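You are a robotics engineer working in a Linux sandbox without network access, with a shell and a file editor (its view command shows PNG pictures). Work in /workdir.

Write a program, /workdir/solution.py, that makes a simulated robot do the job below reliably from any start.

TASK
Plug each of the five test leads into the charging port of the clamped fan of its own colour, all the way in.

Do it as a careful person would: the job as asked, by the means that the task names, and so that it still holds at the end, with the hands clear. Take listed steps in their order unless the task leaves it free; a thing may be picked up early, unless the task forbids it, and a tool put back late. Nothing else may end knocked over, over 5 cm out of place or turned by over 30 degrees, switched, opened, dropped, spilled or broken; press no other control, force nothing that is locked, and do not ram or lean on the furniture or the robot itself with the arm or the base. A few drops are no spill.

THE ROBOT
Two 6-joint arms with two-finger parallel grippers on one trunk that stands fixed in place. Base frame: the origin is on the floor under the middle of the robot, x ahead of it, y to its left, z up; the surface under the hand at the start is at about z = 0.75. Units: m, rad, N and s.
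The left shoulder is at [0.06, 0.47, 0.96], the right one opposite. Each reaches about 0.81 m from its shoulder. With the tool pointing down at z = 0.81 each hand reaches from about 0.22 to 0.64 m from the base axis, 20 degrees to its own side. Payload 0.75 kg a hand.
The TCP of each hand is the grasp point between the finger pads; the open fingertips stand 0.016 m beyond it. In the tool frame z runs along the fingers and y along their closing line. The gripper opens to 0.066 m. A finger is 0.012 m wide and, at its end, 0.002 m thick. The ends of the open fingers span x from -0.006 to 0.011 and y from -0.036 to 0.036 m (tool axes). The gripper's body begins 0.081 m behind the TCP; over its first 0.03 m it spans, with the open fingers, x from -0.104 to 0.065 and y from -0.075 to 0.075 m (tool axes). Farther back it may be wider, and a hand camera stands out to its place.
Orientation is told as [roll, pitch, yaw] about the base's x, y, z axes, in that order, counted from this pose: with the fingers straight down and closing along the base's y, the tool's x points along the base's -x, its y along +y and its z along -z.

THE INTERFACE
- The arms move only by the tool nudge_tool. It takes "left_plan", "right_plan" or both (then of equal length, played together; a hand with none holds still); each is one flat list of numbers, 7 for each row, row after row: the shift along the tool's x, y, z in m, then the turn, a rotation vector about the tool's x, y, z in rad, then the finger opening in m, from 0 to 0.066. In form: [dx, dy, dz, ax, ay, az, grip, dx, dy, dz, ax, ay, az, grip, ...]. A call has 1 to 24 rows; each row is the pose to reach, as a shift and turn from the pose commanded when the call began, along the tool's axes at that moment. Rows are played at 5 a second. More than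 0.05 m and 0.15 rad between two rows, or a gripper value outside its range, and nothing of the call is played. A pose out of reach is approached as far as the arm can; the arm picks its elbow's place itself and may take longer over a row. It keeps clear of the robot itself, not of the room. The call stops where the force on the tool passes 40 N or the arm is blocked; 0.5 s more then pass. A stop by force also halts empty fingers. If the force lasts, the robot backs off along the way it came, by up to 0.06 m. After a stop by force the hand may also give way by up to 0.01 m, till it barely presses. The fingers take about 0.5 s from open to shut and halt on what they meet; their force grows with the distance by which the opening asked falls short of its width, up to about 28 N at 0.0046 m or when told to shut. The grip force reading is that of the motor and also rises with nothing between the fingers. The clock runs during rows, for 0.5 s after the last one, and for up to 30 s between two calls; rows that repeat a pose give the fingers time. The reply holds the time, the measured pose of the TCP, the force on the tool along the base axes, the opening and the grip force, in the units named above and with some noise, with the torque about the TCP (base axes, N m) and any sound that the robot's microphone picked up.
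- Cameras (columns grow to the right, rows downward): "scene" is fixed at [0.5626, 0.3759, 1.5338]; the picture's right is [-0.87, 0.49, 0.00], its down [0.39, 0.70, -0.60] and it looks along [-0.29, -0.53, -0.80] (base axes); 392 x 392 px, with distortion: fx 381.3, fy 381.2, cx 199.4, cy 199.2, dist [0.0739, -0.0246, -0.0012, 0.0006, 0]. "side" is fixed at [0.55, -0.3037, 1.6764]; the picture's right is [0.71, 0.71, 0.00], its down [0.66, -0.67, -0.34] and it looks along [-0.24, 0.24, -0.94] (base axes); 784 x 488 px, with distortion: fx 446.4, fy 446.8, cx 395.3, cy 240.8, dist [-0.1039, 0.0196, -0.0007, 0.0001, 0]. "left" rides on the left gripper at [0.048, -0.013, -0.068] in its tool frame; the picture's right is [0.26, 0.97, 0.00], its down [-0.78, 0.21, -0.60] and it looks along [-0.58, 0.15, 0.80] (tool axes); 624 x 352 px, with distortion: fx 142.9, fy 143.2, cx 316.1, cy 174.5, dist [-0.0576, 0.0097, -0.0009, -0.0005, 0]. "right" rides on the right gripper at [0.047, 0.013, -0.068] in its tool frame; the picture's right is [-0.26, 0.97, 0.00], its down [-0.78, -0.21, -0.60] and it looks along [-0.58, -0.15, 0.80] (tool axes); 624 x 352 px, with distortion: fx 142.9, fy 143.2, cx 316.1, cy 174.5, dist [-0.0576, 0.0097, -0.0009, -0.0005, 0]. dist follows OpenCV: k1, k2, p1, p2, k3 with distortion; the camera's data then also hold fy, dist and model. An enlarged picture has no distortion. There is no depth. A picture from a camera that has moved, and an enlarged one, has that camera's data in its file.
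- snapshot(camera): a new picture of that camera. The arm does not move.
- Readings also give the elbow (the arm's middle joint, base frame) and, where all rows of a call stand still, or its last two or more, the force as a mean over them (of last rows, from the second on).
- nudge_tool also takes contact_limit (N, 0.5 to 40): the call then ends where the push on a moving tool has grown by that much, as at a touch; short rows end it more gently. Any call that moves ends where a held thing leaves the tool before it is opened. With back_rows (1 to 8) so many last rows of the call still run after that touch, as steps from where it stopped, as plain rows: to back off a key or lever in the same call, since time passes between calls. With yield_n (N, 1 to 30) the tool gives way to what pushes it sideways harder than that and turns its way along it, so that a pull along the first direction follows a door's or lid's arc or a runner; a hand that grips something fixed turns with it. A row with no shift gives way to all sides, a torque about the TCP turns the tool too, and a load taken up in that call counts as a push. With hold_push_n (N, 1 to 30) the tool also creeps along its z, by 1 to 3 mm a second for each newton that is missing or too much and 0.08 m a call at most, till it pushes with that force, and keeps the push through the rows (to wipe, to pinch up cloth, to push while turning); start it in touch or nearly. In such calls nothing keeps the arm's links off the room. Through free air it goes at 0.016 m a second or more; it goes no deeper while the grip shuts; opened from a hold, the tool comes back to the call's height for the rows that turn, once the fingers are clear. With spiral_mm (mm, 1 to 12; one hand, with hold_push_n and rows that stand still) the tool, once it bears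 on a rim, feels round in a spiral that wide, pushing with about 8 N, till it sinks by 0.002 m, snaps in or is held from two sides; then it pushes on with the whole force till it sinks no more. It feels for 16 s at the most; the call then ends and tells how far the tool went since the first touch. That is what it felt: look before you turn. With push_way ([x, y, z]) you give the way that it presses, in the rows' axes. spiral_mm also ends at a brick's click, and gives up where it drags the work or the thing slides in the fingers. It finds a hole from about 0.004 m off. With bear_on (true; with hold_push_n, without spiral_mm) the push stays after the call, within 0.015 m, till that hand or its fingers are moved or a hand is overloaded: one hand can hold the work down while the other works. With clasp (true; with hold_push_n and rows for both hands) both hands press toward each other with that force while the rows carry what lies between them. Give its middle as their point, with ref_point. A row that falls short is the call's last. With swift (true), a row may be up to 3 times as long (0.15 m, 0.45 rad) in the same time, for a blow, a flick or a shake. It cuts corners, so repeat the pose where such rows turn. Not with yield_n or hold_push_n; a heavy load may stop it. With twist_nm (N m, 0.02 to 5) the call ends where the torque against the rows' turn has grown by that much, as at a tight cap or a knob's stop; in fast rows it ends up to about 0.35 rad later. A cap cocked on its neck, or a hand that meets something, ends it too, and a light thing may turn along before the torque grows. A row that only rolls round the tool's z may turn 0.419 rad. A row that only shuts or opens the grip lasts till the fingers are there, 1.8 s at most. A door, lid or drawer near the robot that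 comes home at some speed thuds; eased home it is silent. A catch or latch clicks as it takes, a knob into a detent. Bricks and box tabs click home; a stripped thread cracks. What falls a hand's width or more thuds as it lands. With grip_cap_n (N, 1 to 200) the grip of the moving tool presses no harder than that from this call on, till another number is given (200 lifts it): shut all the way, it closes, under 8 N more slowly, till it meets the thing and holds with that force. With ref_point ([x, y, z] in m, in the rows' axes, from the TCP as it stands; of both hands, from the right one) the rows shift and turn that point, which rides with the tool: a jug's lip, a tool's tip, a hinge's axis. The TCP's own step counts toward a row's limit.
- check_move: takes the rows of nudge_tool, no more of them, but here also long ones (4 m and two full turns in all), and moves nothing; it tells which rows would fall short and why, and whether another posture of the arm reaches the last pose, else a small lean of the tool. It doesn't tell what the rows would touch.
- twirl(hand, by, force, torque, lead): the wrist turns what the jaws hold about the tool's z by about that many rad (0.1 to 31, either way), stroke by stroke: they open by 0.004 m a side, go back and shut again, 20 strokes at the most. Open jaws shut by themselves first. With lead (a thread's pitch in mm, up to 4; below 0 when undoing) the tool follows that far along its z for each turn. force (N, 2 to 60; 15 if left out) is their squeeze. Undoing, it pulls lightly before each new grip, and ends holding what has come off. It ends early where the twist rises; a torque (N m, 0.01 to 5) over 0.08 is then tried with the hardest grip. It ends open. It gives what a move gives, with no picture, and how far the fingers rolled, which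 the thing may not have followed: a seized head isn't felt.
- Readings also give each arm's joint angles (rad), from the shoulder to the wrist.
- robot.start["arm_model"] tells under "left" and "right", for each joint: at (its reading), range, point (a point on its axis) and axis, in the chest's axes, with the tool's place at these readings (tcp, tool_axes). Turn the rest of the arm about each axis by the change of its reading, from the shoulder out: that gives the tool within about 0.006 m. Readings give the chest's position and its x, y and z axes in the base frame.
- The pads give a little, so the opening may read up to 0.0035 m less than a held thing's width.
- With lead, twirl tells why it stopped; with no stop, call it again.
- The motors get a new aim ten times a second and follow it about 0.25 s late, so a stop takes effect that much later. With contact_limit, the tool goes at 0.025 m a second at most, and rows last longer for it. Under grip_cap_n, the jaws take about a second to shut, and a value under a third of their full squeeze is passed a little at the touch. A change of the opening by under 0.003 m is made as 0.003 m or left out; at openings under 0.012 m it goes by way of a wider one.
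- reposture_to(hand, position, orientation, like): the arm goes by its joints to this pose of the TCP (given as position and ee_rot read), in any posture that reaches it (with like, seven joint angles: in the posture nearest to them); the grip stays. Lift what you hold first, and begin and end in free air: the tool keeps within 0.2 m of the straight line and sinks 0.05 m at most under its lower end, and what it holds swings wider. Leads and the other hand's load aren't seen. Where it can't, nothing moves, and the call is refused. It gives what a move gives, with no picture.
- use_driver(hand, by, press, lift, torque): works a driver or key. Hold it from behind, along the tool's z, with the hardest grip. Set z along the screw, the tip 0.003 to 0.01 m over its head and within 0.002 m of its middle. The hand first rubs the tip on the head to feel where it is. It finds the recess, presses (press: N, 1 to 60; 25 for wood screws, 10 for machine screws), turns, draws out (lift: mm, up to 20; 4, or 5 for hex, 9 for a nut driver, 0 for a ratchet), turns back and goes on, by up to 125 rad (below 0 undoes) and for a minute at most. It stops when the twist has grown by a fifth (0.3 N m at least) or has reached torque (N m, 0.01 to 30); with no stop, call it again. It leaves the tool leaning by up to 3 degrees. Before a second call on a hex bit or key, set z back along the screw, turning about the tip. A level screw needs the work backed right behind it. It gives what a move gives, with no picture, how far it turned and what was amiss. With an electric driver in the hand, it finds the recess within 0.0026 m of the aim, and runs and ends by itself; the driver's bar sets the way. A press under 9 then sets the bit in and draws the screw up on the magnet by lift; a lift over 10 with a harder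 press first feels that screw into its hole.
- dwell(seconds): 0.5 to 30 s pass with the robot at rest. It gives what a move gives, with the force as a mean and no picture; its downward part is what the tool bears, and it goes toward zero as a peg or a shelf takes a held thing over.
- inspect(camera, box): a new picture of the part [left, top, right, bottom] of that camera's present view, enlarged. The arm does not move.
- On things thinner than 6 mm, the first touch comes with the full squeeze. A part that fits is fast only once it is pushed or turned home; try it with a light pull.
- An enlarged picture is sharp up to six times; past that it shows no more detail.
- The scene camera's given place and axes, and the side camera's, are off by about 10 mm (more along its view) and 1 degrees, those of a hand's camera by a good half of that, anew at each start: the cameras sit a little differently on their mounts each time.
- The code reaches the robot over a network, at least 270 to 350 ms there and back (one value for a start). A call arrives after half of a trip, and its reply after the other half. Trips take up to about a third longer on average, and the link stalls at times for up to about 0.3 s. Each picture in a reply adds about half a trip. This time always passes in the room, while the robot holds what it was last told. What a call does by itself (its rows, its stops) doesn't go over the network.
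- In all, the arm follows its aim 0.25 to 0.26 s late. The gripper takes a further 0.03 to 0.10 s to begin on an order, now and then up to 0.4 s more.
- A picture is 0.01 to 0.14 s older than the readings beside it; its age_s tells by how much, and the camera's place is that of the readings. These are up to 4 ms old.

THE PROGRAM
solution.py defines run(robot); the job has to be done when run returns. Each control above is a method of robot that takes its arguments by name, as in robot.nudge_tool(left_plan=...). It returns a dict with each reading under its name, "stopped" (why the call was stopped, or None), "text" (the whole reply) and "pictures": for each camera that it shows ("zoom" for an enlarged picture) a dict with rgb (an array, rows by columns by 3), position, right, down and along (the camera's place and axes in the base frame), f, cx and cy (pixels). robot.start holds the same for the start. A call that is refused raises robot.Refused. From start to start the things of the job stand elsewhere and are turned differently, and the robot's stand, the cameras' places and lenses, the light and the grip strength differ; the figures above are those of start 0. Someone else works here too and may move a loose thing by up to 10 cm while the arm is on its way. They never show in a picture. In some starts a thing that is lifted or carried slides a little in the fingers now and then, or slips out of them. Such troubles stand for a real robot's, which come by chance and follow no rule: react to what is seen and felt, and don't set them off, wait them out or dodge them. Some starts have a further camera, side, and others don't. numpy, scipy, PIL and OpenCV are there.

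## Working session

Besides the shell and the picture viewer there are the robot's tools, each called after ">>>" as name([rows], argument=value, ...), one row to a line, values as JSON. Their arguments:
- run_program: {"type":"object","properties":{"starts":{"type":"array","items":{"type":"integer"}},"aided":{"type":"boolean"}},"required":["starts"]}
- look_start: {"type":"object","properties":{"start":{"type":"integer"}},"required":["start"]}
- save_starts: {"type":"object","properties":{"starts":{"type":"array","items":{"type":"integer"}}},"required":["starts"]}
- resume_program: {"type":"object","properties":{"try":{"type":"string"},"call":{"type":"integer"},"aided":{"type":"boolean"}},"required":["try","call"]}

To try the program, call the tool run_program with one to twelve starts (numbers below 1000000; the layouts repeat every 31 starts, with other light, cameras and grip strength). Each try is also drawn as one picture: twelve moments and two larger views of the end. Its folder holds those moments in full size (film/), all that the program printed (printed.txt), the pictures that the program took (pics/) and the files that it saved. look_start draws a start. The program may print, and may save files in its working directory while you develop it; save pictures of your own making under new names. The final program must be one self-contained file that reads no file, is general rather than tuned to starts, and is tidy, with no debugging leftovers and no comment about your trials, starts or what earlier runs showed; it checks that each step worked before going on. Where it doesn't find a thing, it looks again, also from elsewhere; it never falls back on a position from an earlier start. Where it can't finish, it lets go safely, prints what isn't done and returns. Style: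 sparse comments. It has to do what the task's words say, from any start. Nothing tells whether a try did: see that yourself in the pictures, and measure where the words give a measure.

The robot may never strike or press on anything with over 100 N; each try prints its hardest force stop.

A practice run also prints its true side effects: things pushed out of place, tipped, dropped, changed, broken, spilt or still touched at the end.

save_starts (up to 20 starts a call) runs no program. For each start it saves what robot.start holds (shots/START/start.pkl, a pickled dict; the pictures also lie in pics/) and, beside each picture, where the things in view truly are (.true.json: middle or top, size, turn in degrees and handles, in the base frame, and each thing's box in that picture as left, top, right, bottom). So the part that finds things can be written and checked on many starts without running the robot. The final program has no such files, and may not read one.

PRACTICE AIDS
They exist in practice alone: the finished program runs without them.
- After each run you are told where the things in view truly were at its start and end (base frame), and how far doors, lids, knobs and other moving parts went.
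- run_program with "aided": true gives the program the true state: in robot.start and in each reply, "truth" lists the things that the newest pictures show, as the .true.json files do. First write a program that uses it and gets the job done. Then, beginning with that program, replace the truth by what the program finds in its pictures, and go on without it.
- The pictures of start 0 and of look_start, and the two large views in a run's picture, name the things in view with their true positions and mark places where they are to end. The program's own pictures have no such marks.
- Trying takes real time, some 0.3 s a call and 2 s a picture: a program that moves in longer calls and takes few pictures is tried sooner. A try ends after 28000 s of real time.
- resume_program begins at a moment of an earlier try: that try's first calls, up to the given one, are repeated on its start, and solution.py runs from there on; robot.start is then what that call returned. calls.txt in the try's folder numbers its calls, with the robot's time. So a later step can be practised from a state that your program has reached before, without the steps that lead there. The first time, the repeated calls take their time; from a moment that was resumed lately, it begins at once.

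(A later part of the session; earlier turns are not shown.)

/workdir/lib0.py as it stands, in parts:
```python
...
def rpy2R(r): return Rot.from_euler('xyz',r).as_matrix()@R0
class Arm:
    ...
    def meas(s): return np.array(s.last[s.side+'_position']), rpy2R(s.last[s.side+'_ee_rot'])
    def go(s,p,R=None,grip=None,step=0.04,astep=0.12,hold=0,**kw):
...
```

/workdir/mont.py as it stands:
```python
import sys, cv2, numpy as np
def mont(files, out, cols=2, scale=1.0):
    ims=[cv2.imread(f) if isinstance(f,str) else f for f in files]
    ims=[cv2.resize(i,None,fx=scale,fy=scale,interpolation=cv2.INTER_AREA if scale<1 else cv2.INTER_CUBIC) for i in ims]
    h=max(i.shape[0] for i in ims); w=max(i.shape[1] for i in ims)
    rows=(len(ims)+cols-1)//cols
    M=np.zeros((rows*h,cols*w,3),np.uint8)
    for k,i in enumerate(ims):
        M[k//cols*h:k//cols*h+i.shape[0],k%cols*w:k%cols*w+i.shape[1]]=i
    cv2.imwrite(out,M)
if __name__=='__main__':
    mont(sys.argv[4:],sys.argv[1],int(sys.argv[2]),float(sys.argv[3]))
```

```bash
cd /workdir; ls -R runs; cat runs/002_start0/calls.txt; head -c 6000 runs/002_start0/printed.txt | tail -c 4000
```

```text
runs:
002_start0

runs/002_start0:
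calls.txt
film
film.png
pics
printed.txt
solution.py

runs/002_start0/film:
00_0s.png
01_0s.png
02_0s.png
03_7s.png
04_7s.png
05_7s.png
06_7s.png
07_7s.png
08_7s.png
09_11s.png
10_11s.png
11_11s.png

runs/002_start0/pics:
000_left.json
000_left.png
000_right.json
000_right.png
000_scene.json
000_scene.png
000_side.json
000_side.png
001_zoom.json
001_zoom.png
003_right.json
003_right.png
005_right.json
005_right.png
006_zoom.json
006_zoom.png
009_right.json
009_right.png
010_zoom.json
010_zoom.png
011_zoom.json
011_zoom.png
013_right.json
013_right.png
1 0.2 s inspect
2 2.2 s nudge_tool
3 2.5 s snapshot
4 3.9 s nudge_tool
5 4.2 s snapshot
6 4.6 s inspect
7 6.6 s nudge_tool
8 6.9 s snapshot
9 7.4 s inspect
10 7.8 s inspect
11 10.0 s nudge_tool
12 10.3 s snapshot
 cx and cy of its own
{'zoom': {'position': array([0.5626, 0.3759, 1.5338]), 'right': array([-0.8724,  0.4889,  0.    ]), 'down': array([ 0.3902,  0.6963, -0.6024]), 'along': array([-0.2945, -0.5255, -0.7982]), 'f': 685.1, 'cx': 265.5, 'cy': 114.5, 'age_s': 0.057}} (392, 392, 3)
clock: 2.2
left_position: [0.2878, 0.0188, 1.0705]
left_ee_rot: [0.019, 0.014, -0.007]
left_wrist_force: [0.7, -1.3, 0.7]
left_wrist_torque: [0.0, -0.03, 0.03]
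left_width: 0.066
left_gripper_force: 0.3
left_joint angles: [1.101, 0.661, 0.0, 0.534, 0.005, 1.97, 1.094]
left_elbow: [0.165, 0.2639, 1.1599]
right_position: [0.3332, -0.2004, 0.884]
right_ee_rot: [0.003, -0.005, -0.002]
right_wrist_force: [0.1, -0.9, 2.6]
right_wrist_torque: [-0.03, 0.07, 0.04]
right_width: 0.066
right_gripper_force: 0.1
right_joint angles: [0.78, 0.229, 0.0, 1.885, -0.002, 1.023, 0.78]
right_elbow: [0.15, -0.3809, 1.2389]
right joints allow a turn about the tool's z of: [2.269, -3.84]
chest position: [-0.0001, -0.0001, 0.96]
chest axes: [[1.0, 0.0, 0.0], [0.0, 1.0, 0.0], [0.0, 0.0, 1.0]] []
taken
clock: 3.9
left_position: [0.2878, 0.0189, 1.0704]
left_ee_rot: [0.019, 0.014, -0.007]
left_wrist_force: [0.2, -2.2, 1.7]
left_wrist_torque: [0.05, -0.04, 0.01]
left_width: 0.066
left_gripper_force: 0.0
left_joint angles: [1.101, 0.661, 0.0, 0.536, 0.005, 1.97, 1.094]
left_elbow: [0.165, 0.2639, 1.1599]
right_position: [0.3303, -0.1637, 0.8213]
right_ee_rot: [-0.009, 0.004, -0.002]
right_wrist_force: [-4.6, -5.3, 1.5]
right_wrist_torque: [-0.04, 0.12, 0.02]
right_width: 0.066
right_gripper_force: 0.1
right_joint angles: [0.848, 0.421, 0.0, 1.829, -0.003, 0.902, 0.852]
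right_elbow: [0.1771, -0.337, 1.209]
right joints allow a turn about the tool's z of: [2.094, -3.84]
chest position: [-0.0001, -0.0001, 0.96]
chest axes: [[1.0, 0.0, 0.0], [0.0, 1.0, 0.0], [0.0, 0.0, 1.0]]
{'zoom': {'position': array([ 0.2828, -0.1503,  0.8895]), 'right': array([ 0.2595,  0.9657, -0.0078]), 'down': array([ 0.7766, -0.2038,  0.5961]), 'along': array([ 0.5741, -0.1607, -0.8028]), 'f': 280.0, 'cx': 311.7, 'cy': 130.9, 'age_s': 0.03}} (350, 624, 3)
clock: 6.6
left_position: [0.2879, 0.0189, 1.0703]
left_ee_rot: [0.019, 0.016, -0.007]
left_wrist_force: [0.7, -1.5, 0.8]
left_wrist_torque: [0.02, -0.07, 0.03]
left_width: 0.066
left_gripper_force: 0.1
left_joint angles: [1.101, 0.661, 0.0, 0.536, 0.005, 1.97, 1.094]
left_elbow: [0.165, 0.2639, 1.1599]
right_position: [0.333, -0.1606, 0.8081]
right_ee_rot: [-0.012, -0.501, -0.003]
right_wrist_force: [3.9, 4.6, -1.9]
right_wrist_torque: [-0.08, 0.01, -0.06]
right_width: 0.066
right_gripper_force: 0.0
right_joint angles: [1.054, 0.387, 0.0, 2.065, -0.834, 0.609, 1.74]
right_elbow: [0.1428, -0.3231, 1.2149]
right joints allow a turn about the tool's z of: [1.222, -4.712]
chest position: [-0.0001, -0.0001, 0.96]
chest axes: [[1.0, 0.0, 0.0], [0.0, 1.0, 0.0], [0.0, 0.0, 1.0]]
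{'zoom': {'position': array([ 0.2585, -0.1479,  0.8458]), 'right': array([0.2302, 0.9668, 0.1115]), 'down': array([ 0.3901, -0.1967,  0.8995]), 'along': array([ 0.8916, -0.1636, -0.4224]), 'f': 493.8, 'cx': 297.8, 'cy': 155.3, 'age_s': 0.05}} (350, 624, 3)
clock: 10.0
left_position: [0.2879, 0.019, 1.0703]
left_ee_rot: [0.019, 0.016, -0.007]
left_wrist_force: [0.1, -1.3, 0.5]
left_mean force: [0.57, -1.37, 0.53]
left_wrist_torque: [0.04, -0.01, 0.07]
left_width: 0.066
left_gripper_force: 0.0
left_joint angles: [1.101, 0.661, 0.0, 0.536, 0.005, 1.97, 1.094]
left_elbow: [0.165, 0.2639, 1.1599]
right_position: [0.3328, -0.1606, 0.8076]
right_ee_rot: [-0.011, -0.503, 0.003]
right_wrist_force: [1.9, 4.4, -1.5]
right_mean force: [2.69, 4.65, -2.06]
right_wrist_torque: [-0.11, 0.01, -0.03]
right_width: 0.0
right_gripper_force: 22.1
right_joint angles: [1.054, 0.387, 0.0, 2.072, -0.845, 0.6, 1.745]
right_elbow: [0.1429, -0.324, 1.215]
right joints allow a turn about the tool's z of: [1.222, -4.712]
chest position: [-0.0001, -0.0001, 0.96]
chest axes: [[1.0, 0.0, 0.0], [0.0, 1.0, 0.0], [0.0, 0.0, 1.0]]
```

View /workdir/runs/002_start0/film.png

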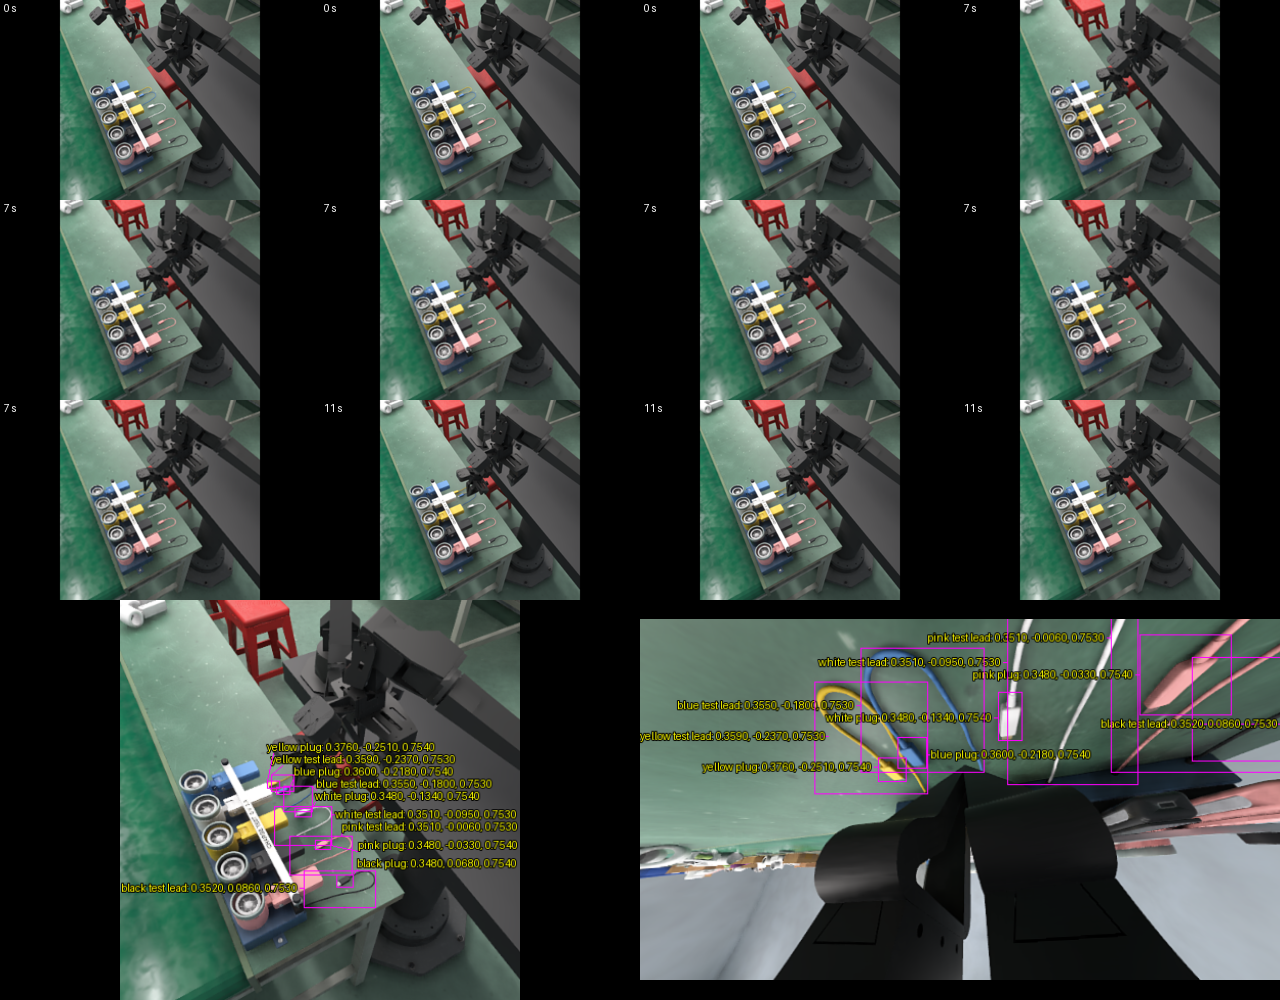

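```bash
cd /workdir; P=runs/002_start0/pics; python3 mont.py v/a.png 2 1.3 $P/003_right.png $P/005_right.png $P/006_zoom.png $P/009_right.png $P/010_zoom.png $P/011_zoom.png; grep -n "cx and cy" -B3 runs/002_start0/printed.txt | tail -3
```

```text
1-[{'name': 'black test lead', 'centre': [0.352, 0.086, 0.753], 'corners': [[0.453, 0.08, 0.758], [0.296, 0.101, 0.752], [0.291, 0.075, 0.752], [0.453, 0.08, 0.758]], 'top_z': 0.758}, {'name': 'black plug', 'centre': [0.348, 0.068, 0.754], 'size': [0.012, 0.008, 0.038], 'yaw': -86.0, 'tilt': 90, 'foot_top_z': [0.75, 0.758]}, {'name': 'pink test lead', 'centre': [0.351, -0.006, 0.753], 'corners': [[0.453, 0.0, 0.758], [0.453, 0.0, 0.758], [0.292, -0.001, 0.752], [0.293, -0.028, 0.752]], 'top_z': 0.758}, {'name': 'pink plug', 'centre': [0.348, -0.033, 0.754], 'size': [0.012, 0.008, 0.038], 'yaw': -86.0, 'tilt': 90, 'foot_top_z': [0.75, 0.758]}, {'name': 'white test lead', 'centre': [0.351, -0.095, 0.753], 'corners': [[0.453, -0.08, 0.758], [0.453, -0.08, 0.758], [0.294, -0.093, 0.752], [0.294, -0.123, 0.752]], 'top_z': 0.758}, {'name': 'white plug', 'centre': [0.348, -0.134, 0.754], 'size': [0.012, 0.008, 0.038], 'yaw': -94.0, 'tilt': 90, 'foot_top_z': [0.75, 0.758]}, {'name': 'blue test lead', 'centre': [0.355, -0.18, 0.753], 'corners': [[0.453, -0.16, 0.758], [0.453, -0.16, 0.758], [0.296, -0.187, 0.752], [0.305, -0.214, 0.752]], 'top_z': 0.758}, {'name': 'blue plug', 'centre': [0.36, -0.218, 0.754], 'size': [0.012, 0.008, 0.038], 'yaw': -90.0, 'tilt': 90, 'foot_top_z': [0.75, 0.758]}, {'name': 'yellow test lead', 'centre': [0.359, -0.237, 0.753], 'corners': [[0.453, -0.24, 0.758], [0.453, -0.24, 0.758], [0.302, -0.226, 0.752], [0.306, -0.251, 0.752]], 'top_z': 0.758}, {'name': 'yellow plug', 'centre': [0.376, -0.251, 0.754],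 'size': [0.012, 0.008, 0.038], 'yaw': -93.0, 'tilt': 90, 'foot_top_z': [0.75, 0.758]}]
2:1.80 times; it has an f, cx and cy of its own
```

View /workdir/v/a.png

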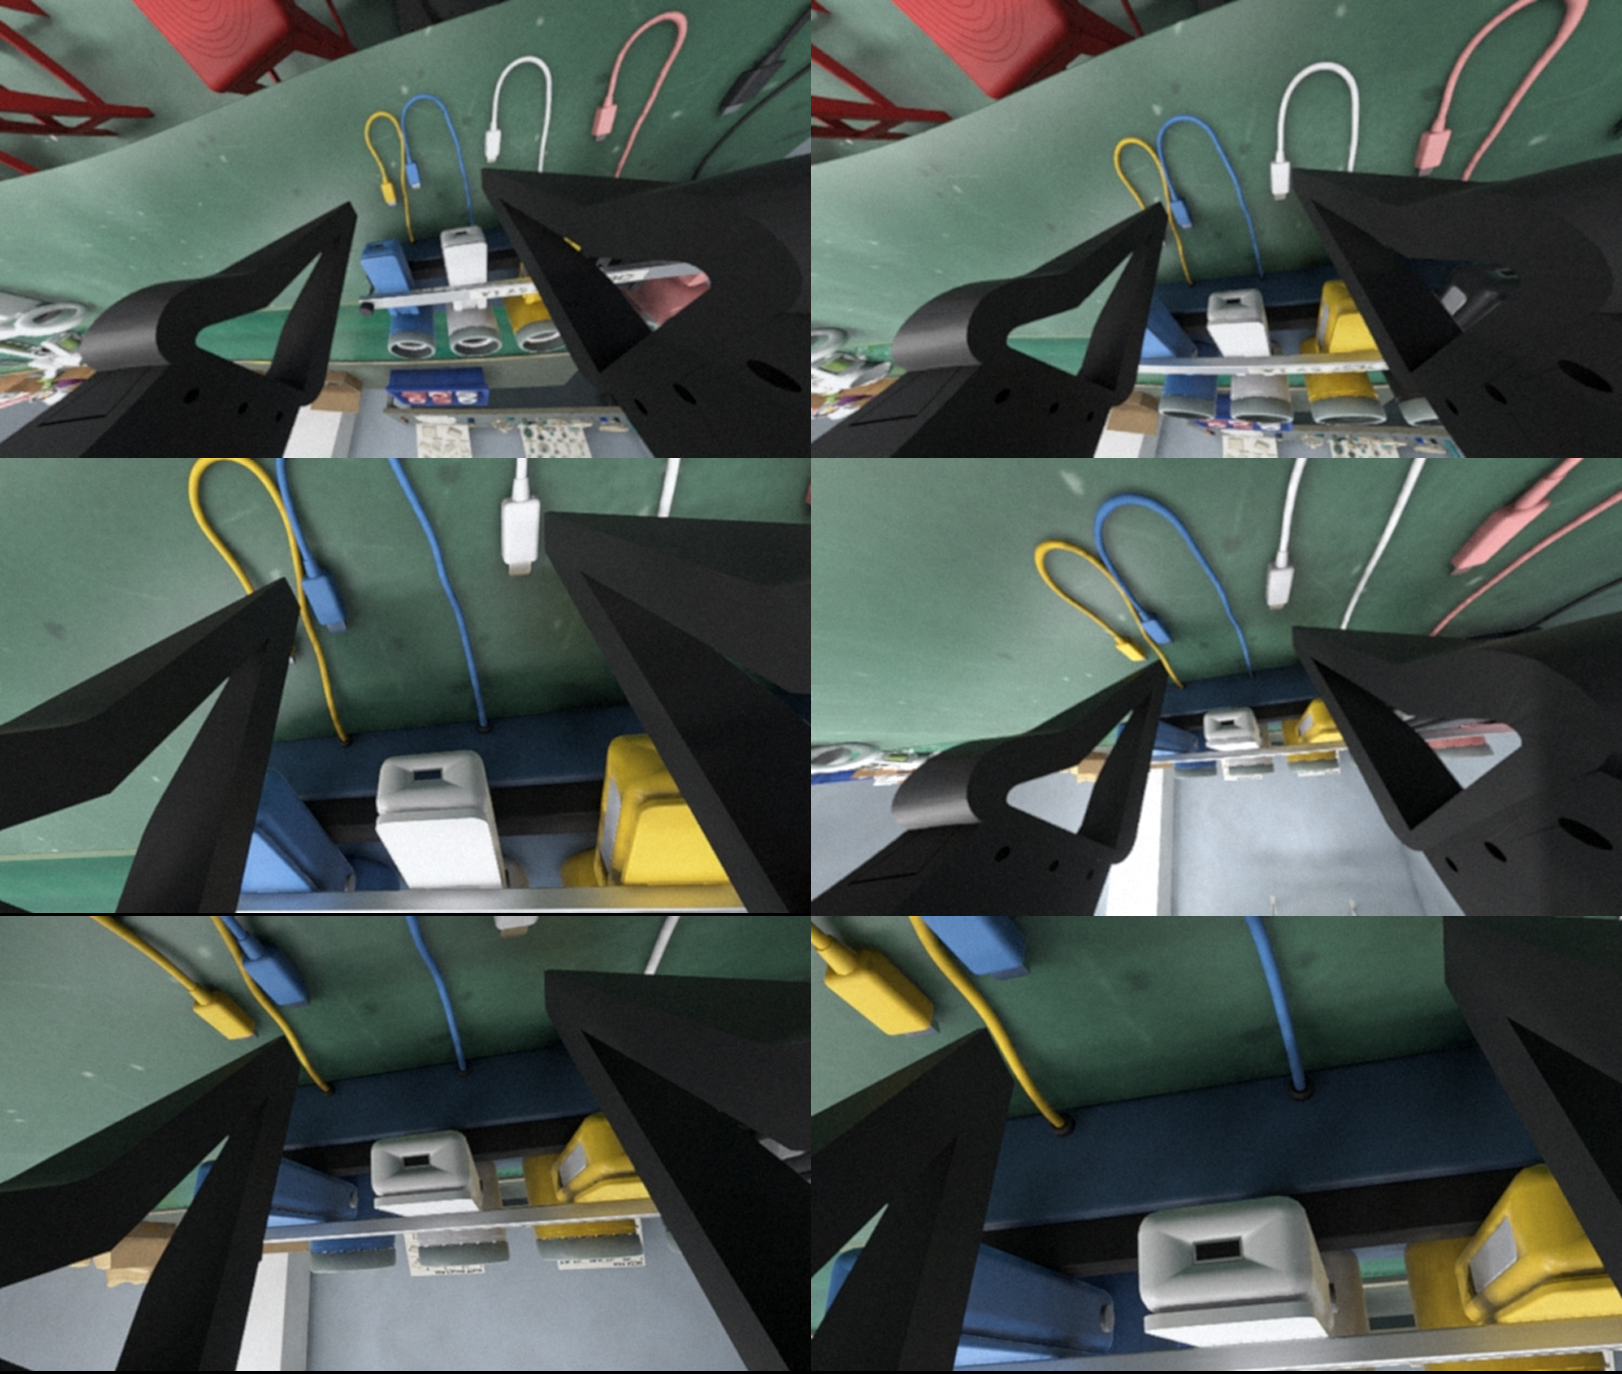

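```bash
cd /workdir; cat >> lib0.py <<'E'
def proj(c,P):
    d=np.asarray(P)-c['position']; x=d@c['right']/(d@c['along']); y=d@c['down']/(d@c['along'])
    if 'dist' in c:
        k1,k2,p1,p2,k3=c['dist']; r2=x*x+y*y; f=1+k1*r2+k2*r2*r2
        x,y=x*f+2*p1*x*y+p2*(r2+2*x*x), y*f+p1*(r2+2*y*y)+2*p2*x*y
    return np.stack([c['cx']+c['f']*x,c['cy']+c.get('fy',c['f'])*y],-1)
def zoomat(robot,cam,c,P,w=104):
    u,v=proj(c,P); h=w*352/624
    u=np.clip(u,w/2,624-w/2); v=np.clip(v,h/2,352-h/2)
    return robot.inspect(camera=cam,box=[int(u-w/2),int(v-h/2),int(u+w/2),int(v+h/2)])
E
cat lib0.py > solution.py; cat >> solution.py <<'E'
def run(robot):
    A=Arm(robot,'right'); B=Arm(robot,'left')
    B.go([0.3,0.35,1.05])
    A.go([0.33,-0.2,0.88],rpy2R([0,0,0]))
    for y in [-0.24,-0.16,-0.08,0.0,0.08]:
        r=A.go([0.365,y,0.80],rpy2R([0,-0.3,0]),hold=2); print(r['stopped'],A.meas()[0],r['right_ee_rot'])
        c=robot.snapshot(camera='right')['pictures']['right']
        zoomat(robot,'right',c,[0.40,y,0.808])
    A.go([0.33,0.08,0.9],rpy2R([0,0,0]))
    A.go([0.33,-0.1,0.9],rpy2R([0,0,0]))
    for yaw,p in [(0.8,[0.37,-0.27,0.82]),(1.4,[0.39,-0.30,0.82])]:
        r=A.go([p[0],p[1],0.9],rpy2R([0,0,yaw]),hold=2)
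        r=A.go(p,rpy2R([0,0,yaw]),hold=2); print(r['stopped'],A.meas()[0],r['right_ee_rot'])
        c=robot.snapshot(camera='right')['pictures']['right']
        zoomat(robot,'right',c,[0.40,-0.24,0.808])
        zoomat(robot,'right',c,[0.376,-0.251,0.754])
        r=A.go([p[0],p[1],0.9],rpy2R([0,0,yaw]),hold=2)
E
```

```text
(no output)
```

>>> run_program(starts=[0], aided=true)

```text
start 0: the program ran to its end; ended at 35 s after 31 calls; force stops 4, the hardest at 53 N; side effects: none; picture: runs/003_start0/film.png
truly, at the start (base frame, m): black test lead middle [0.352, 0.086, 0.753]; black plug middle [0.348, 0.068, 0.754], turned -86.0 degrees; pink test lead middle [0.351, -0.006, 0.753]; pink plug middle [0.348, -0.033, 0.754], turned -86.0 degrees; white test lead middle [0.351, -0.095, 0.753]; white plug middle [0.348, -0.134, 0.754], turned -94.0 degrees; blue test lead middle [0.355, -0.18, 0.753]; blue plug middle [0.36, -0.218, 0.754], turned -90.0 degrees; yellow test lead middle [0.359, -0.237, 0.753]; yellow plug middle [0.376, -0.251, 0.754], turned -93.0 degrees
truly, at the end (base frame, m): black test lead middle [0.352, 0.086, 0.753]; black plug middle [0.348, 0.068, 0.754], turned -86.0 degrees; pink test lead middle [0.351, -0.006, 0.753]; pink plug middle [0.348, -0.033, 0.754], turned -86.0 degrees; white test lead middle [0.351, -0.095, 0.753]; white plug middle [0.348, -0.134, 0.754], turned -94.0 degrees; blue test lead middle [0.355, -0.18, 0.753]; blue plug middle [0.36, -0.218, 0.754], turned -90.0 degrees; yellow test lead middle [0.359, -0.237, 0.753]; yellow plug middle [0.376, -0.251, 0.754], turned -93.0 degrees
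None [ 0.3677 -0.2368  0.8039] [0.005, -0.314, 0.002]
None [ 0.3644 -0.1636  0.8003] [-0.009, -0.305, 0.004]
None [ 0.3665 -0.0844  0.7995] [-0.012, -0.307, 0.006]
None [ 0.3678 -0.0046  0.7989] [-0.014, -0.307, 0.0]
None [0.3716 0.0821 0.8186] [0.024, -0.321, -0.009]
stopped in row 3 (right hand): the force on the tool passed its limit at 40 N (the readings are from after the stop); the commanded pose is now the measured one [ 0.3705 -0.2059  0.7761] [-0.201, -0.209, 0.955]
stopped in row 3 (right hand): the force on the tool passed its limit at 50 N (the readings are from after the stop); the commanded pose is now the measured one [ 0.3514 -0.227   0.7733] [-0.194, -0.016, 1.49]
```

```bash
cd /workdir; P=runs/003_start0/pics; cat runs/003_start0/calls.txt | tr '\n' ';'; ls $P/*.png | tr '\n' ' '; python3 mont.py v/a.png 2 1.2 $(ls $P/*.png | grep -v 000_ | head -10)
```

```text
1 2.5 s nudge_tool;2 4.6 s nudge_tool;3 6.4 s nudge_tool;4 6.7 s snapshot;5 7.1 s inspect;6 8.9 s nudge_tool;7 9.2 s snapshot;8 9.7 s inspect;9 11.6 s nudge_tool;10 11.9 s snapshot;11 12.4 s inspect;12 14.4 s nudge_tool;13 14.7 s snapshot;14 15.1 s inspect;15 17.3 s nudge_tool;16 17.6 s snapshot;17 18.1 s inspect;18 19.3 s nudge_tool;19 21.1 s nudge_tool;20 23.7 s nudge_tool;21 25.1 s nudge_tool;22 25.4 s snapshot;23 25.9 s inspect;24 26.3 s inspect;25 27.8 s nudge_tool;26 29.8 s nudge_tool;27 31.2 s nudge_tool;28 31.5 s snapshot;29 32.0 s inspect;30 32.4 s inspect;31 34.4 s nudge_tool;runs/003_start0/pics/000_left.png runs/003_start0/pics/000_right.png runs/003_start0/pics/000_scene.png runs/003_start0/pics/000_side.png runs/003_start0/pics/005_right.png runs/003_start0/pics/006_zoom.png runs/003_start0/pics/008_right.png runs/003_start0/pics/009_zoom.png runs/003_start0/pics/012_right.png runs/003_start0/pics/013_zoom.png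 runs/003_start0/pics/015_right.png runs/003_start0/pics/016_zoom.png runs/003_start0/pics/019_right.png runs/003_start0/pics/020_zoom.png runs/003_start0/pics/026_right.png runs/003_start0/pics/027_zoom.png runs/003_start0/pics/028_zoom.png runs/003_start0/pics/033_right.png runs/003_start0/pics/034_zoom.png runs/003_start0/pics/035_zoom.png 
```

View /workdir/v/a.png

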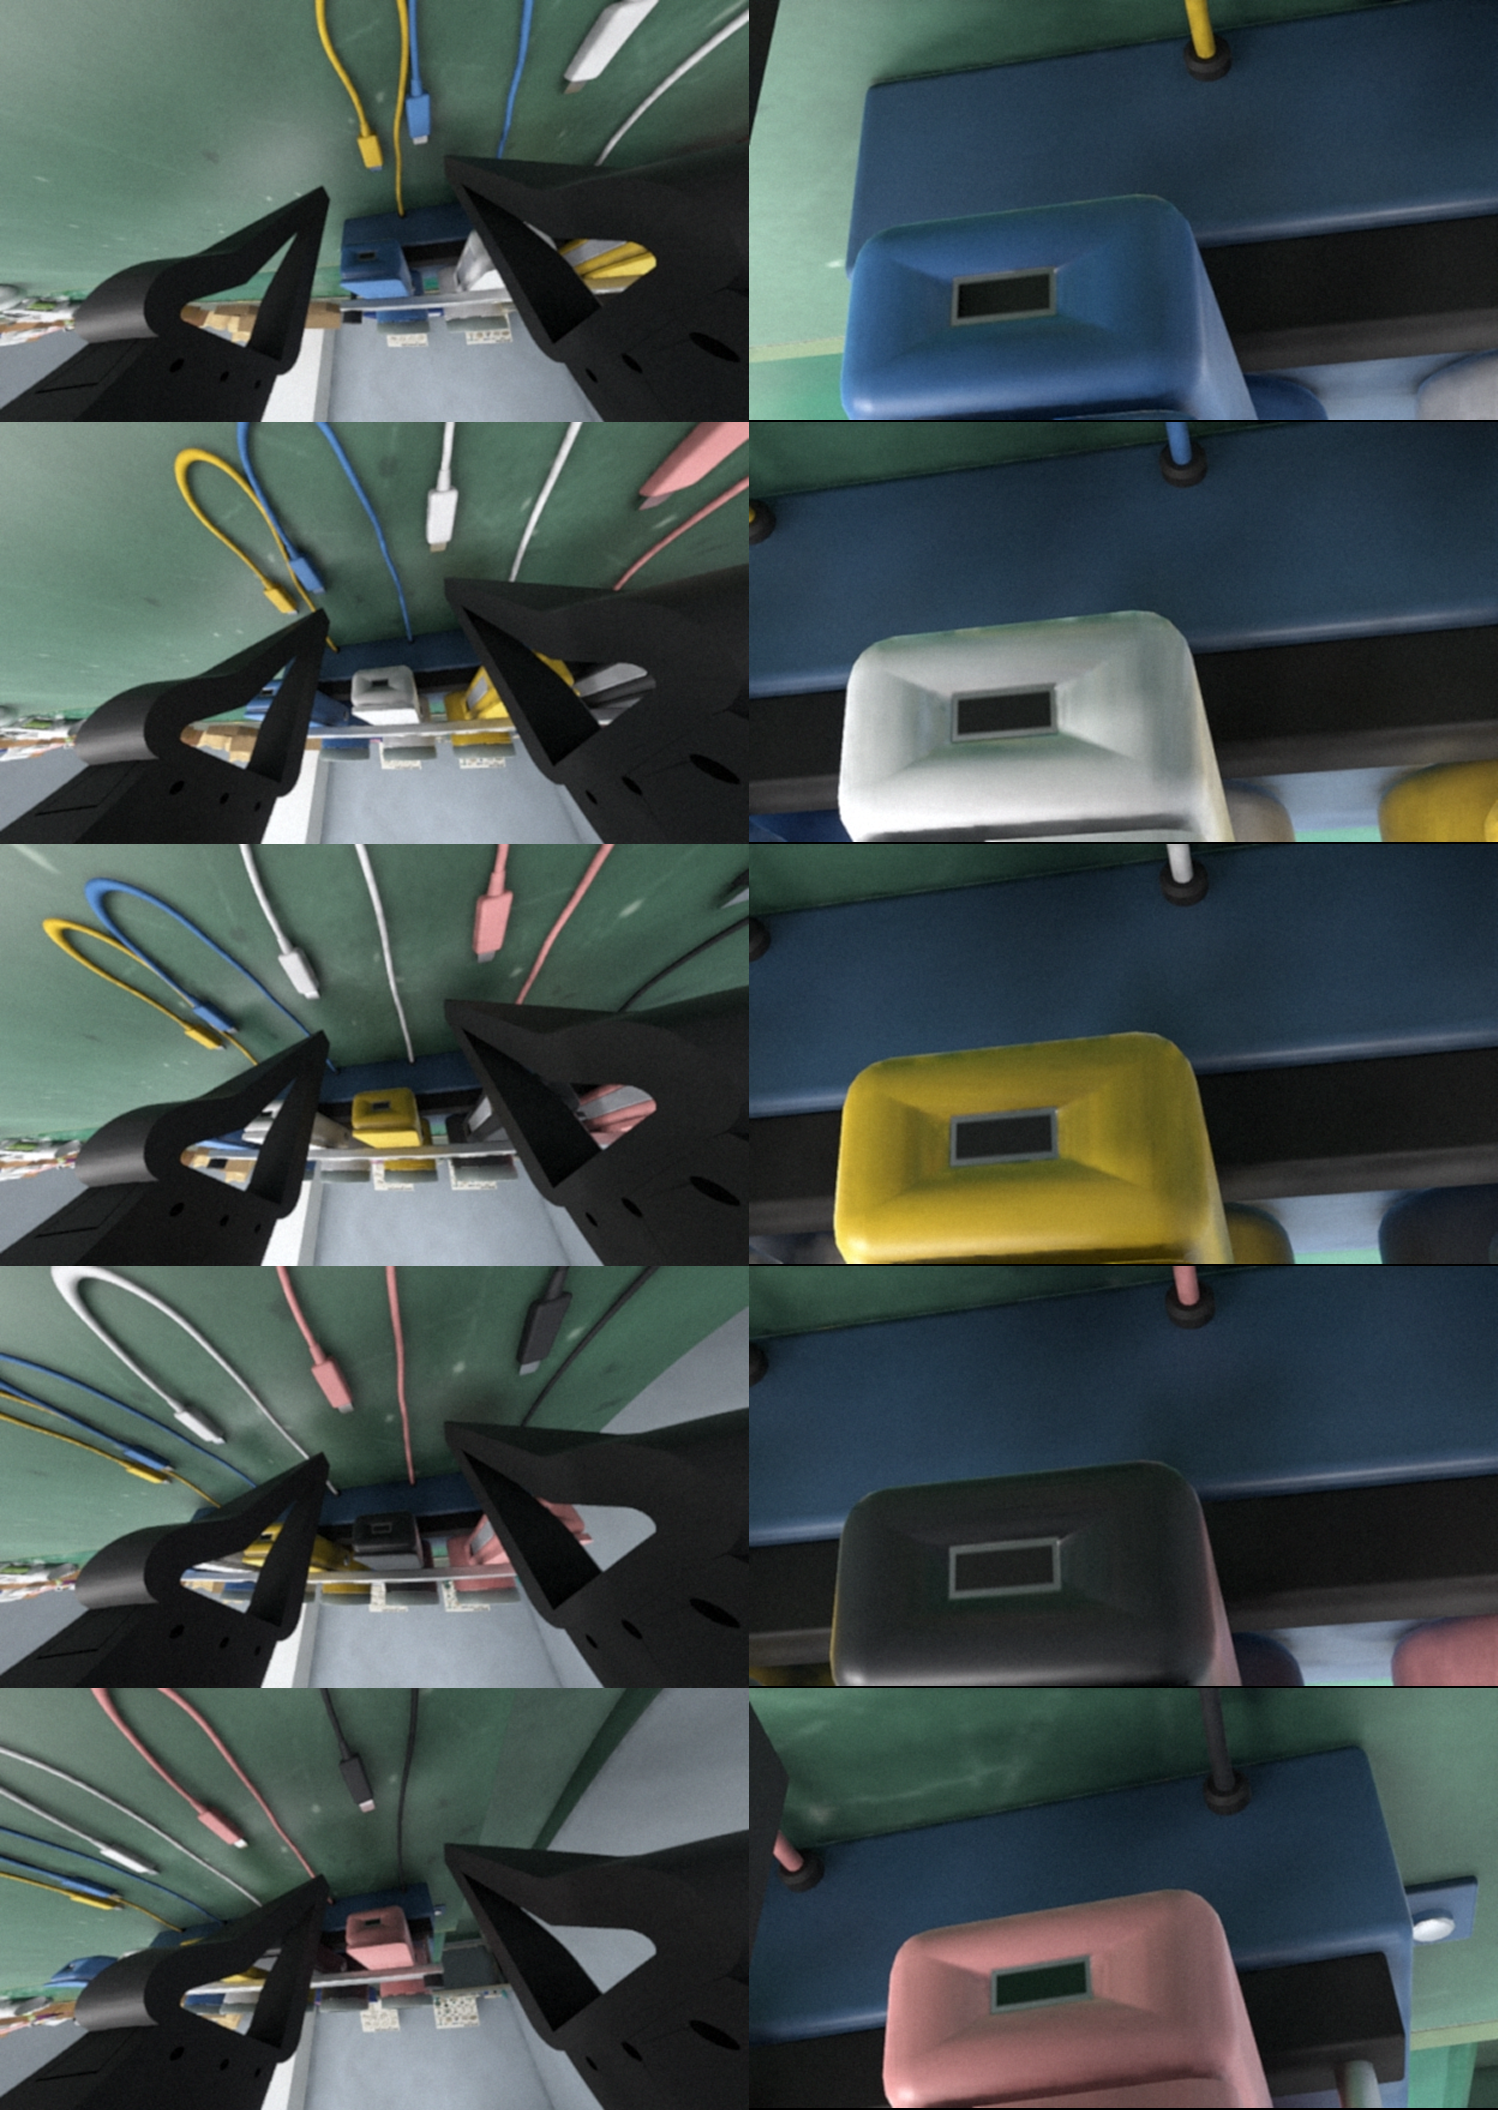

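View /workdir/runs/003_start0/film.png

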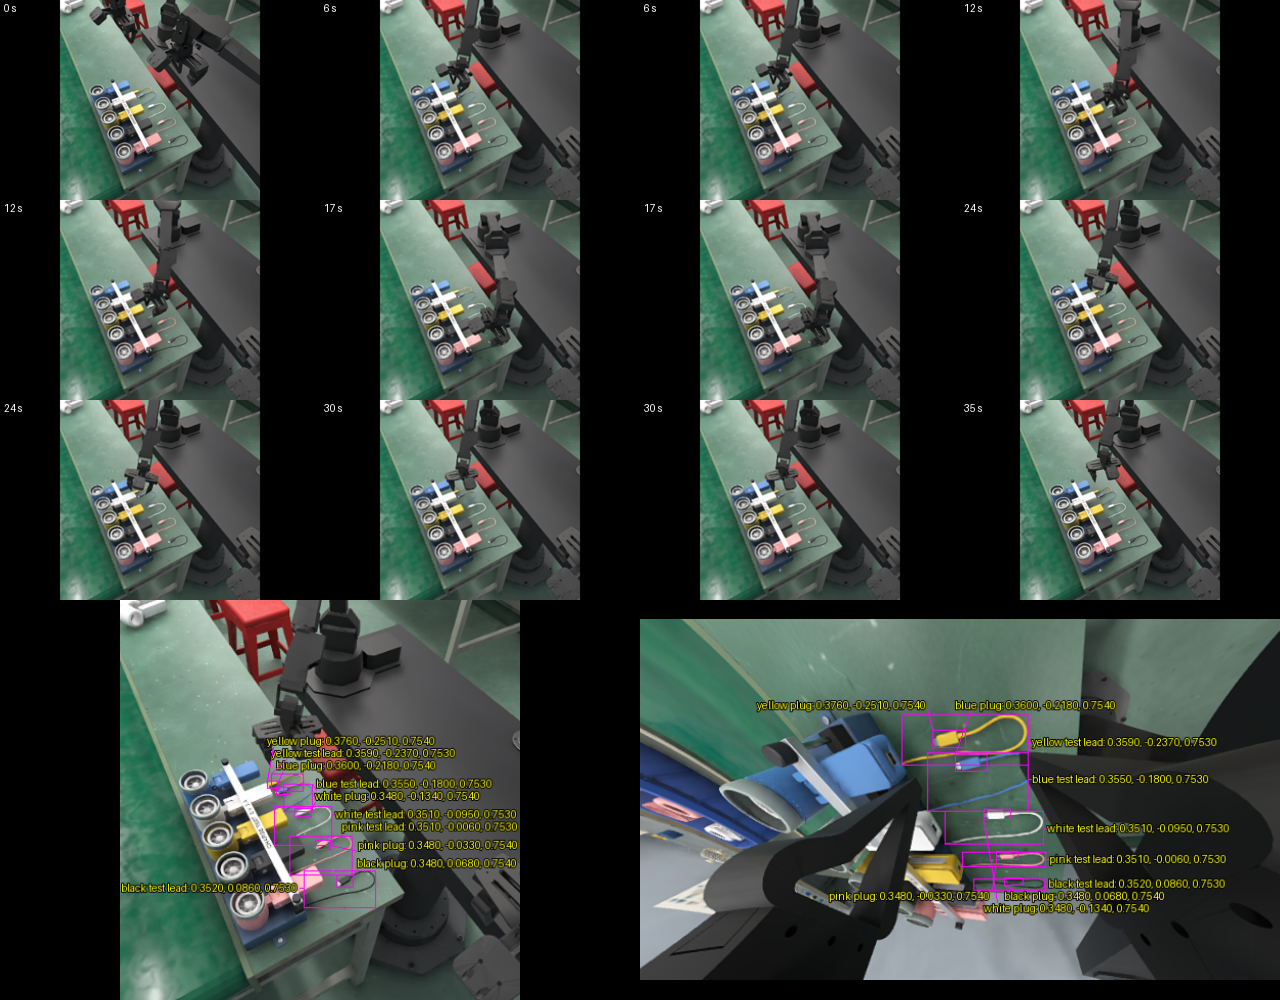

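```bash
cd /workdir; cat lib0.py > solution.py; cat >> solution.py <<'E'
def run(robot):
    A=Arm(robot,'right')
    A.cp=np.array([0.365,0.0,0.80]); A.cR=rpy2R([0,-0.3,0])
    def chk(p,R):
        d=A.cR.T@(np.array(p)-A.cp); a=Rot.from_matrix(A.cR.T@R).as_rotvec()
        r=robot.check_move(right_plan=[float(x) for x in list(d)+list(a)+[0.066]])
        print(p,{k:v for k,v in r.items() if k!='pictures'})
    chk([0.365,0.08,0.8],A.cR)
    chk([0.365,0.04,0.8],A.cR)
    chk([0.45,0.0,0.82],A.cR)
    chk([0.45,0.02,0.82],rpy2R([0,-0.5,0]))
    chk([0.45,0.05,0.82],rpy2R([0,-0.5,0]))
    r=A.go([0.365,0.08,0.80],rpy2R([0,-0.3,0]),hold=2); print(r['text'],r['stopped'])
    r=robot.dwell(seconds=1); print(r['text'])
E
```

```text
(no output)
```

>>> resume_program(try="003_start0", call=14)

```text
start 0: the program ran to its end; ended at 20 s after 7 calls; force stops 0; side effects: none; picture: runs/004_start0/film.png
truly, at the start (base frame, m): black test lead middle [0.352, 0.086, 0.753]; black plug middle [0.348, 0.068, 0.754], turned -86.0 degrees; pink test lead middle [0.351, -0.006, 0.753]; pink plug middle [0.348, -0.033, 0.754], turned -86.0 degrees; white test lead middle [0.351, -0.095, 0.753]; white plug middle [0.348, -0.134, 0.754], turned -94.0 degrees; blue test lead middle [0.355, -0.18, 0.753]; blue plug middle [0.36, -0.218, 0.754], turned -90.0 degrees; yellow test lead middle [0.359, -0.237, 0.753]; yellow plug middle [0.376, -0.251, 0.754], turned -93.0 degrees
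truly, at the end (base frame, m): black test lead middle [0.352, 0.086, 0.753]; black plug middle [0.348, 0.068, 0.754], turned -86.0 degrees; pink test lead middle [0.351, -0.006, 0.753]; pink plug middle [0.348, -0.033, 0.754], turned -86.0 degrees; white test lead middle [0.351, -0.095, 0.753]; white plug middle [0.348, -0.134, 0.754], turned -94.0 degrees; blue test lead middle [0.355, -0.18, 0.753]; blue plug middle [0.36, -0.218, 0.754], turned -90.0 degrees; yellow test lead middle [0.359, -0.237, 0.753]; yellow plug middle [0.376, -0.251, 0.754], turned -93.0 degrees
[0.365, 0.08, 0.8] {'stopped': None, 'text': 'every row is in reach', 'every row is in reach': ''}
[0.365, 0.04, 0.8] {'stopped': None, 'text': 'every row is in reach', 'every row is in reach': ''}
[0.45, 0.0, 0.82] {'stopped': None, 'text': 'every row is in reach', 'every row is in reach': ''}
[0.45, 0.02, 0.82] {'stopped': None, 'text': 'every row is in reach', 'every row is in reach': ''}
[0.45, 0.05, 0.82] {'stopped': None, 'text': 'every row is in reach', 'every row is in reach': ''}
clock: 18.1
left_position: [0.2998, 0.3489, 1.0478]
left_ee_rot: [0.008, 0.016, -0.005]
left_wrist_force: [2.6, -2.3, 0.7]
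left_wrist_torque: [0.02, 0.03, 0.09]
left_width: 0.066
left_gripper_force: 0.1
left_joint angles: [0.466, -0.284, 0.0, 1.913, 0.002, 1.532, 0.461]
left_elbow: [0.0359, 0.482, 1.265]
right_position: [0.3676, 0.0742, 0.7984]
right_ee_rot: [-0.016, -0.305, 0.002]
right_wrist_force: [-9.1, -19.1, 3.7]
right_wrist_torque: [-0.04, -0.04, -0.08]
right_width: 0.066
right_gripper_force: 0.0
right_joint angles: [1.147, 1.208, 0.0, 0.436, -0.29, 1.391, 1.183]
right_elbow: [0.184, -0.1951, 1.0108]
right hand out of reach, approached as far as the arm can: row 2 (row 2: joint 2 at its end (1 is at the shoulder); short by 0.003 m and 0.0 rad)
right joints allow a turn about the tool's z of: [1.745, -4.189]
chest position: [-0.0001, -0.0001, 0.96]
chest axes: [[1.0, 0.0, -0.0001], [0.0, 1.0, 0.0], [0.0001, 0.0, 1.0]] None
clock: 19.9
left_position: [0.2998, 0.3489, 1.0477]
left_ee_rot: [0.008, 0.017, -0.005]
left_wrist_force: [2.5, -1.9, 0.7]
left_mean force: [2.4, -2.12, 0.82]
left_wrist_torque: [0.07, 0.0, 0.08]
left_width: 0.066
left_gripper_force: 0.0
left_joint angles: [0.466, -0.284, 0.0, 1.913, 0.002, 1.532, 0.461]
left_elbow: [0.0359, 0.482, 1.265]
right_position: [0.3704, 0.08, 0.8157]
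right_ee_rot: [0.014, -0.319, -0.009]
right_wrist_force: [-11.8, -26.1, 5.3]
right_mean force: [-10.84, -23.88, 4.94]
right_wrist_torque: [0.05, -0.1, -0.05]
right_width: 0.066
right_gripper_force: 0.1
right_joint angles: [1.147, 1.203, 0.0, 0.391, -0.288, 1.41, 1.18]
right_elbow: [0.184, -0.195, 1.0119]
chest position: [-0.0001, -0.0001, 0.96]
chest axes: [[1.0, 0.0, 0.0], [0.0, 1.0, 0.0], [0.0, 0.0, 1.0]]
```

```bash
cd /workdir; cat > lib0.py <<'E'
import numpy as np, cv2, pickle, time
from scipy.spatial.transform import Rotation as Rot
np.set_printoptions(precision=4,suppress=True,linewidth=160)
R0=np.diag([-1.,1.,-1.])
def rpy2R(r): return Rot.from_euler('xyz',r).as_matrix()@R0
def R2rpy(R): return Rot.from_matrix(R@R0).as_euler('xyz')
LOG=[]
def save():
    pickle.dump(LOG,open('log.pkl','wb'))
def extra(r):
    return [l for l in r['text'].split('\n') if not l.startswith(('left_','right_','chest','clock')) and 'joints allow' not in l]
class Arm:
    def __init__(s,robot,side):
        s.r=robot; s.side=side; s.last=robot.start; s.grip=robot.start[side+'_width']; s.verbose=True
        s.cp,s.cR=s.meas()
    def meas(s): return np.array(s.last[s.side+'_position']), rpy2R(s.last[s.side+'_ee_rot'])
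    def say(s,tag=''):
        r=s.last; p,R=s.meas()
        print(tag,'t',r['clock'],'p',p,'rot',r[s.side+'_ee_rot'],'cmd-p',np.round((s.cp-p)*1000,1),'F',r.get(s.side+'_mean force',r[s.side+'_wrist_force']),'w',r[s.side+'_width'],r[s.side+'_gripper_force'],*extra(r))
    def rows(s,rows,**kw):
        s.last=s.r.nudge_tool(**{s.side+'_plan':[float(x) for r in rows for x in r]},**kw)
        e=rows[-1]
        s.cp=s.cp+s.cR@np.array(e[:3]); s.cR=s.cR@Rot.from_rotvec(e[3:6]).as_matrix()
        LOG.append(dict(kind='move',side=s.side,rows=rows,kw=kw,cp=s.cp,cR=s.cR,r={k:v for k,v in s.last.items() if k!='pictures'}))
        if s.last['stopped'] or 'out of reach' in s.last['text']: s.cp,s.cR=s.meas()
        return s.last
    def by(s,d,w=(0,0,0),grip=None,step=0.04,astep=0.12,hold=0,**kw):
        if grip is not None: s.grip=grip
        d=s.cR.T@np.array(d,float); a=s.cR.T@np.array(w,float)
        n=max(1,int(np.ceil(np.linalg.norm(d)/step)),int(np.ceil(np.linalg.norm(a)/astep)))
        rows=[list(d*k/n)+list(a*k/n)+[s.grip] for k in range(1,n+1)]
        return s.rows(rows+[rows[-1]]*hold,**kw)
    def go(s,p,R=None,**kw):
        R=s.cR if R is None else R
        return s.by(np.array(p)-s.cp,Rot.from_matrix(R@s.cR.T).as_rotvec(),**kw)
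    def servo(s,p,R,n=3,tol=0.0005,**kw):
        for i in range(n):
            q,Q=s.meas()
            if np.linalg.norm(p-q)<tol: break
            s.by(np.array(p)-q,Rot.from_matrix(R@Q.T).as_rotvec(),**kw)
            if s.verbose: s.say('  servo')
    def pic(s,tag,box=None,P=None,w=104):
        if P is not None:
            u,v=proj(s.cam(),P); h=w*352/624
            u=np.clip(u,w/2,624-w/2); v=np.clip(v,h/2,352-h/2)
            box=[int(u-w/2),int(v-h/2),int(u+w/2),int(v+h/2)]
        r=s.r.snapshot(camera=s.side) if box is None else s.r.inspect(camera=s.side,box=box)
        c=list(r['pictures'].values())[0]
        LOG.append(dict(kind='pic',tag=tag,side=s.side,cam=c,box=box,r={k:v for k,v in s.last.items() if k!='pictures'},truth=r.get('truth')))
        return c
    def cam(s):
        c=s.r.start['pictures'].get(s.side) if not hasattr(s,'c0') else s.c0
        p,R=s.meas(); sg=1 if s.side=='right' else -1
        return dict(position=p+R@[0.0475,0.013*sg,-0.068],right=R@[-0.26*sg,0.966,0],down=R@[-0.776,-0.208*sg,-0.596],along=R@[-0.576,-0.154*sg,0.803],f=142.9,fy=143.2,cx=316.1,cy=174.5,dist=[-0.0576,0.0097,-0.0009,-0.0005,0])
def proj(c,P):
    d=np.asarray(P)-c['position']; x=d@c['right']/(d@c['along']); y=d@c['down']/(d@c['along'])
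    if 'dist' in c:
        k1,k2,p1,p2,k3=c['dist']; r2=x*x+y*y; f=1+k1*r2+k2*r2*r2
        x,y=x*f+2*p1*x*y+p2*(r2+2*x*x), y*f+p1*(r2+2*y*y)+2*p2*x*y
    return np.stack([c['cx']+c['f']*x,c['cy']+c.get('fy',c['f'])*y],-1)
def truth(r,name):
    for t in r.get('truth') or []:
        if t['name']==name: return t
E
cat lib0.py > solution.py; cat >> solution.py <<'E'
def run(robot):
    A=Arm(robot,'right'); B=Arm(robot,'left')
    t=truth(robot.start,'white plug'); c=np.array(t['centre']); yaw=np.radians(t['yaw']+90)
    R=rpy2R([0,-0.35,yaw])
    B.go([0.3,0.2,1.0])
    tip=c+[0,0,0.04]
    A.go(tip-R[:,2]*0.016,R,grip=0.03,hold=1); A.say('above')
    A.pic('above'); A.pic('abovez',P=tip-[0,0,0.02],w=156)
    tip=c+[0,0,0.012]
    A.servo(tip-R[:,2]*0.016,R,n=2)
    A.pic('near',P=tip,w=104)
    A.by([0,0,-0.022],step=0.002,contact_limit=6); A.say('down')
    A.pic('down',P=c,w=104)
    A.by([0,0,0],grip=0.0,hold=3); A.say('shut')
    A.pic('shut',P=c,w=104)
    print(truth(LOG[-1],'white plug'))
    A.by([0,0,0.055],step=0.02,hold=2); A.say('lift')
    A.pic('lift',P=A.meas()[0]+R[:,2]*0.012,w=104); print(truth(LOG[-1],'white plug'))
    R=rpy2R([0,-0.35,0])
    A.go([0.37,-0.16,0.825],R,hold=2); A.say('front')
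    A.pic('front',P=A.meas()[0]+R[:,2]*0.012,w=104); print(truth(LOG[-1],'white plug'))
    A.pic('frontw')
    save()
E
cat > show.py <<'E'
import sys,pickle,cv2,numpy as np
from mont import mont
def load(run): return pickle.load(open(f'runs/{run}/log.pkl','rb'))
if __name__=='__main__':
    L=[e for e in load(sys.argv[1]) if e['kind']=='pic']
    cols=int(sys.argv[2]); sc=float(sys.argv[3]); sel=sys.argv[4:]
    ims=[]
    for i,e in enumerate(L):
        if sel and str(i) not in sel and not any(s==e['tag'] for s in sel): continue
        im=cv2.cvtColor(np.ascontiguousarray(e['cam']['rgb']),cv2.COLOR_RGB2BGR)
        cv2.putText(im,f"{i} {e['tag']}",(4,16),0,0.55,(0,255,255),1); ims.append(im)
    mont(ims,'v/a.png',cols,sc)
E
```

```text
(no output)
```

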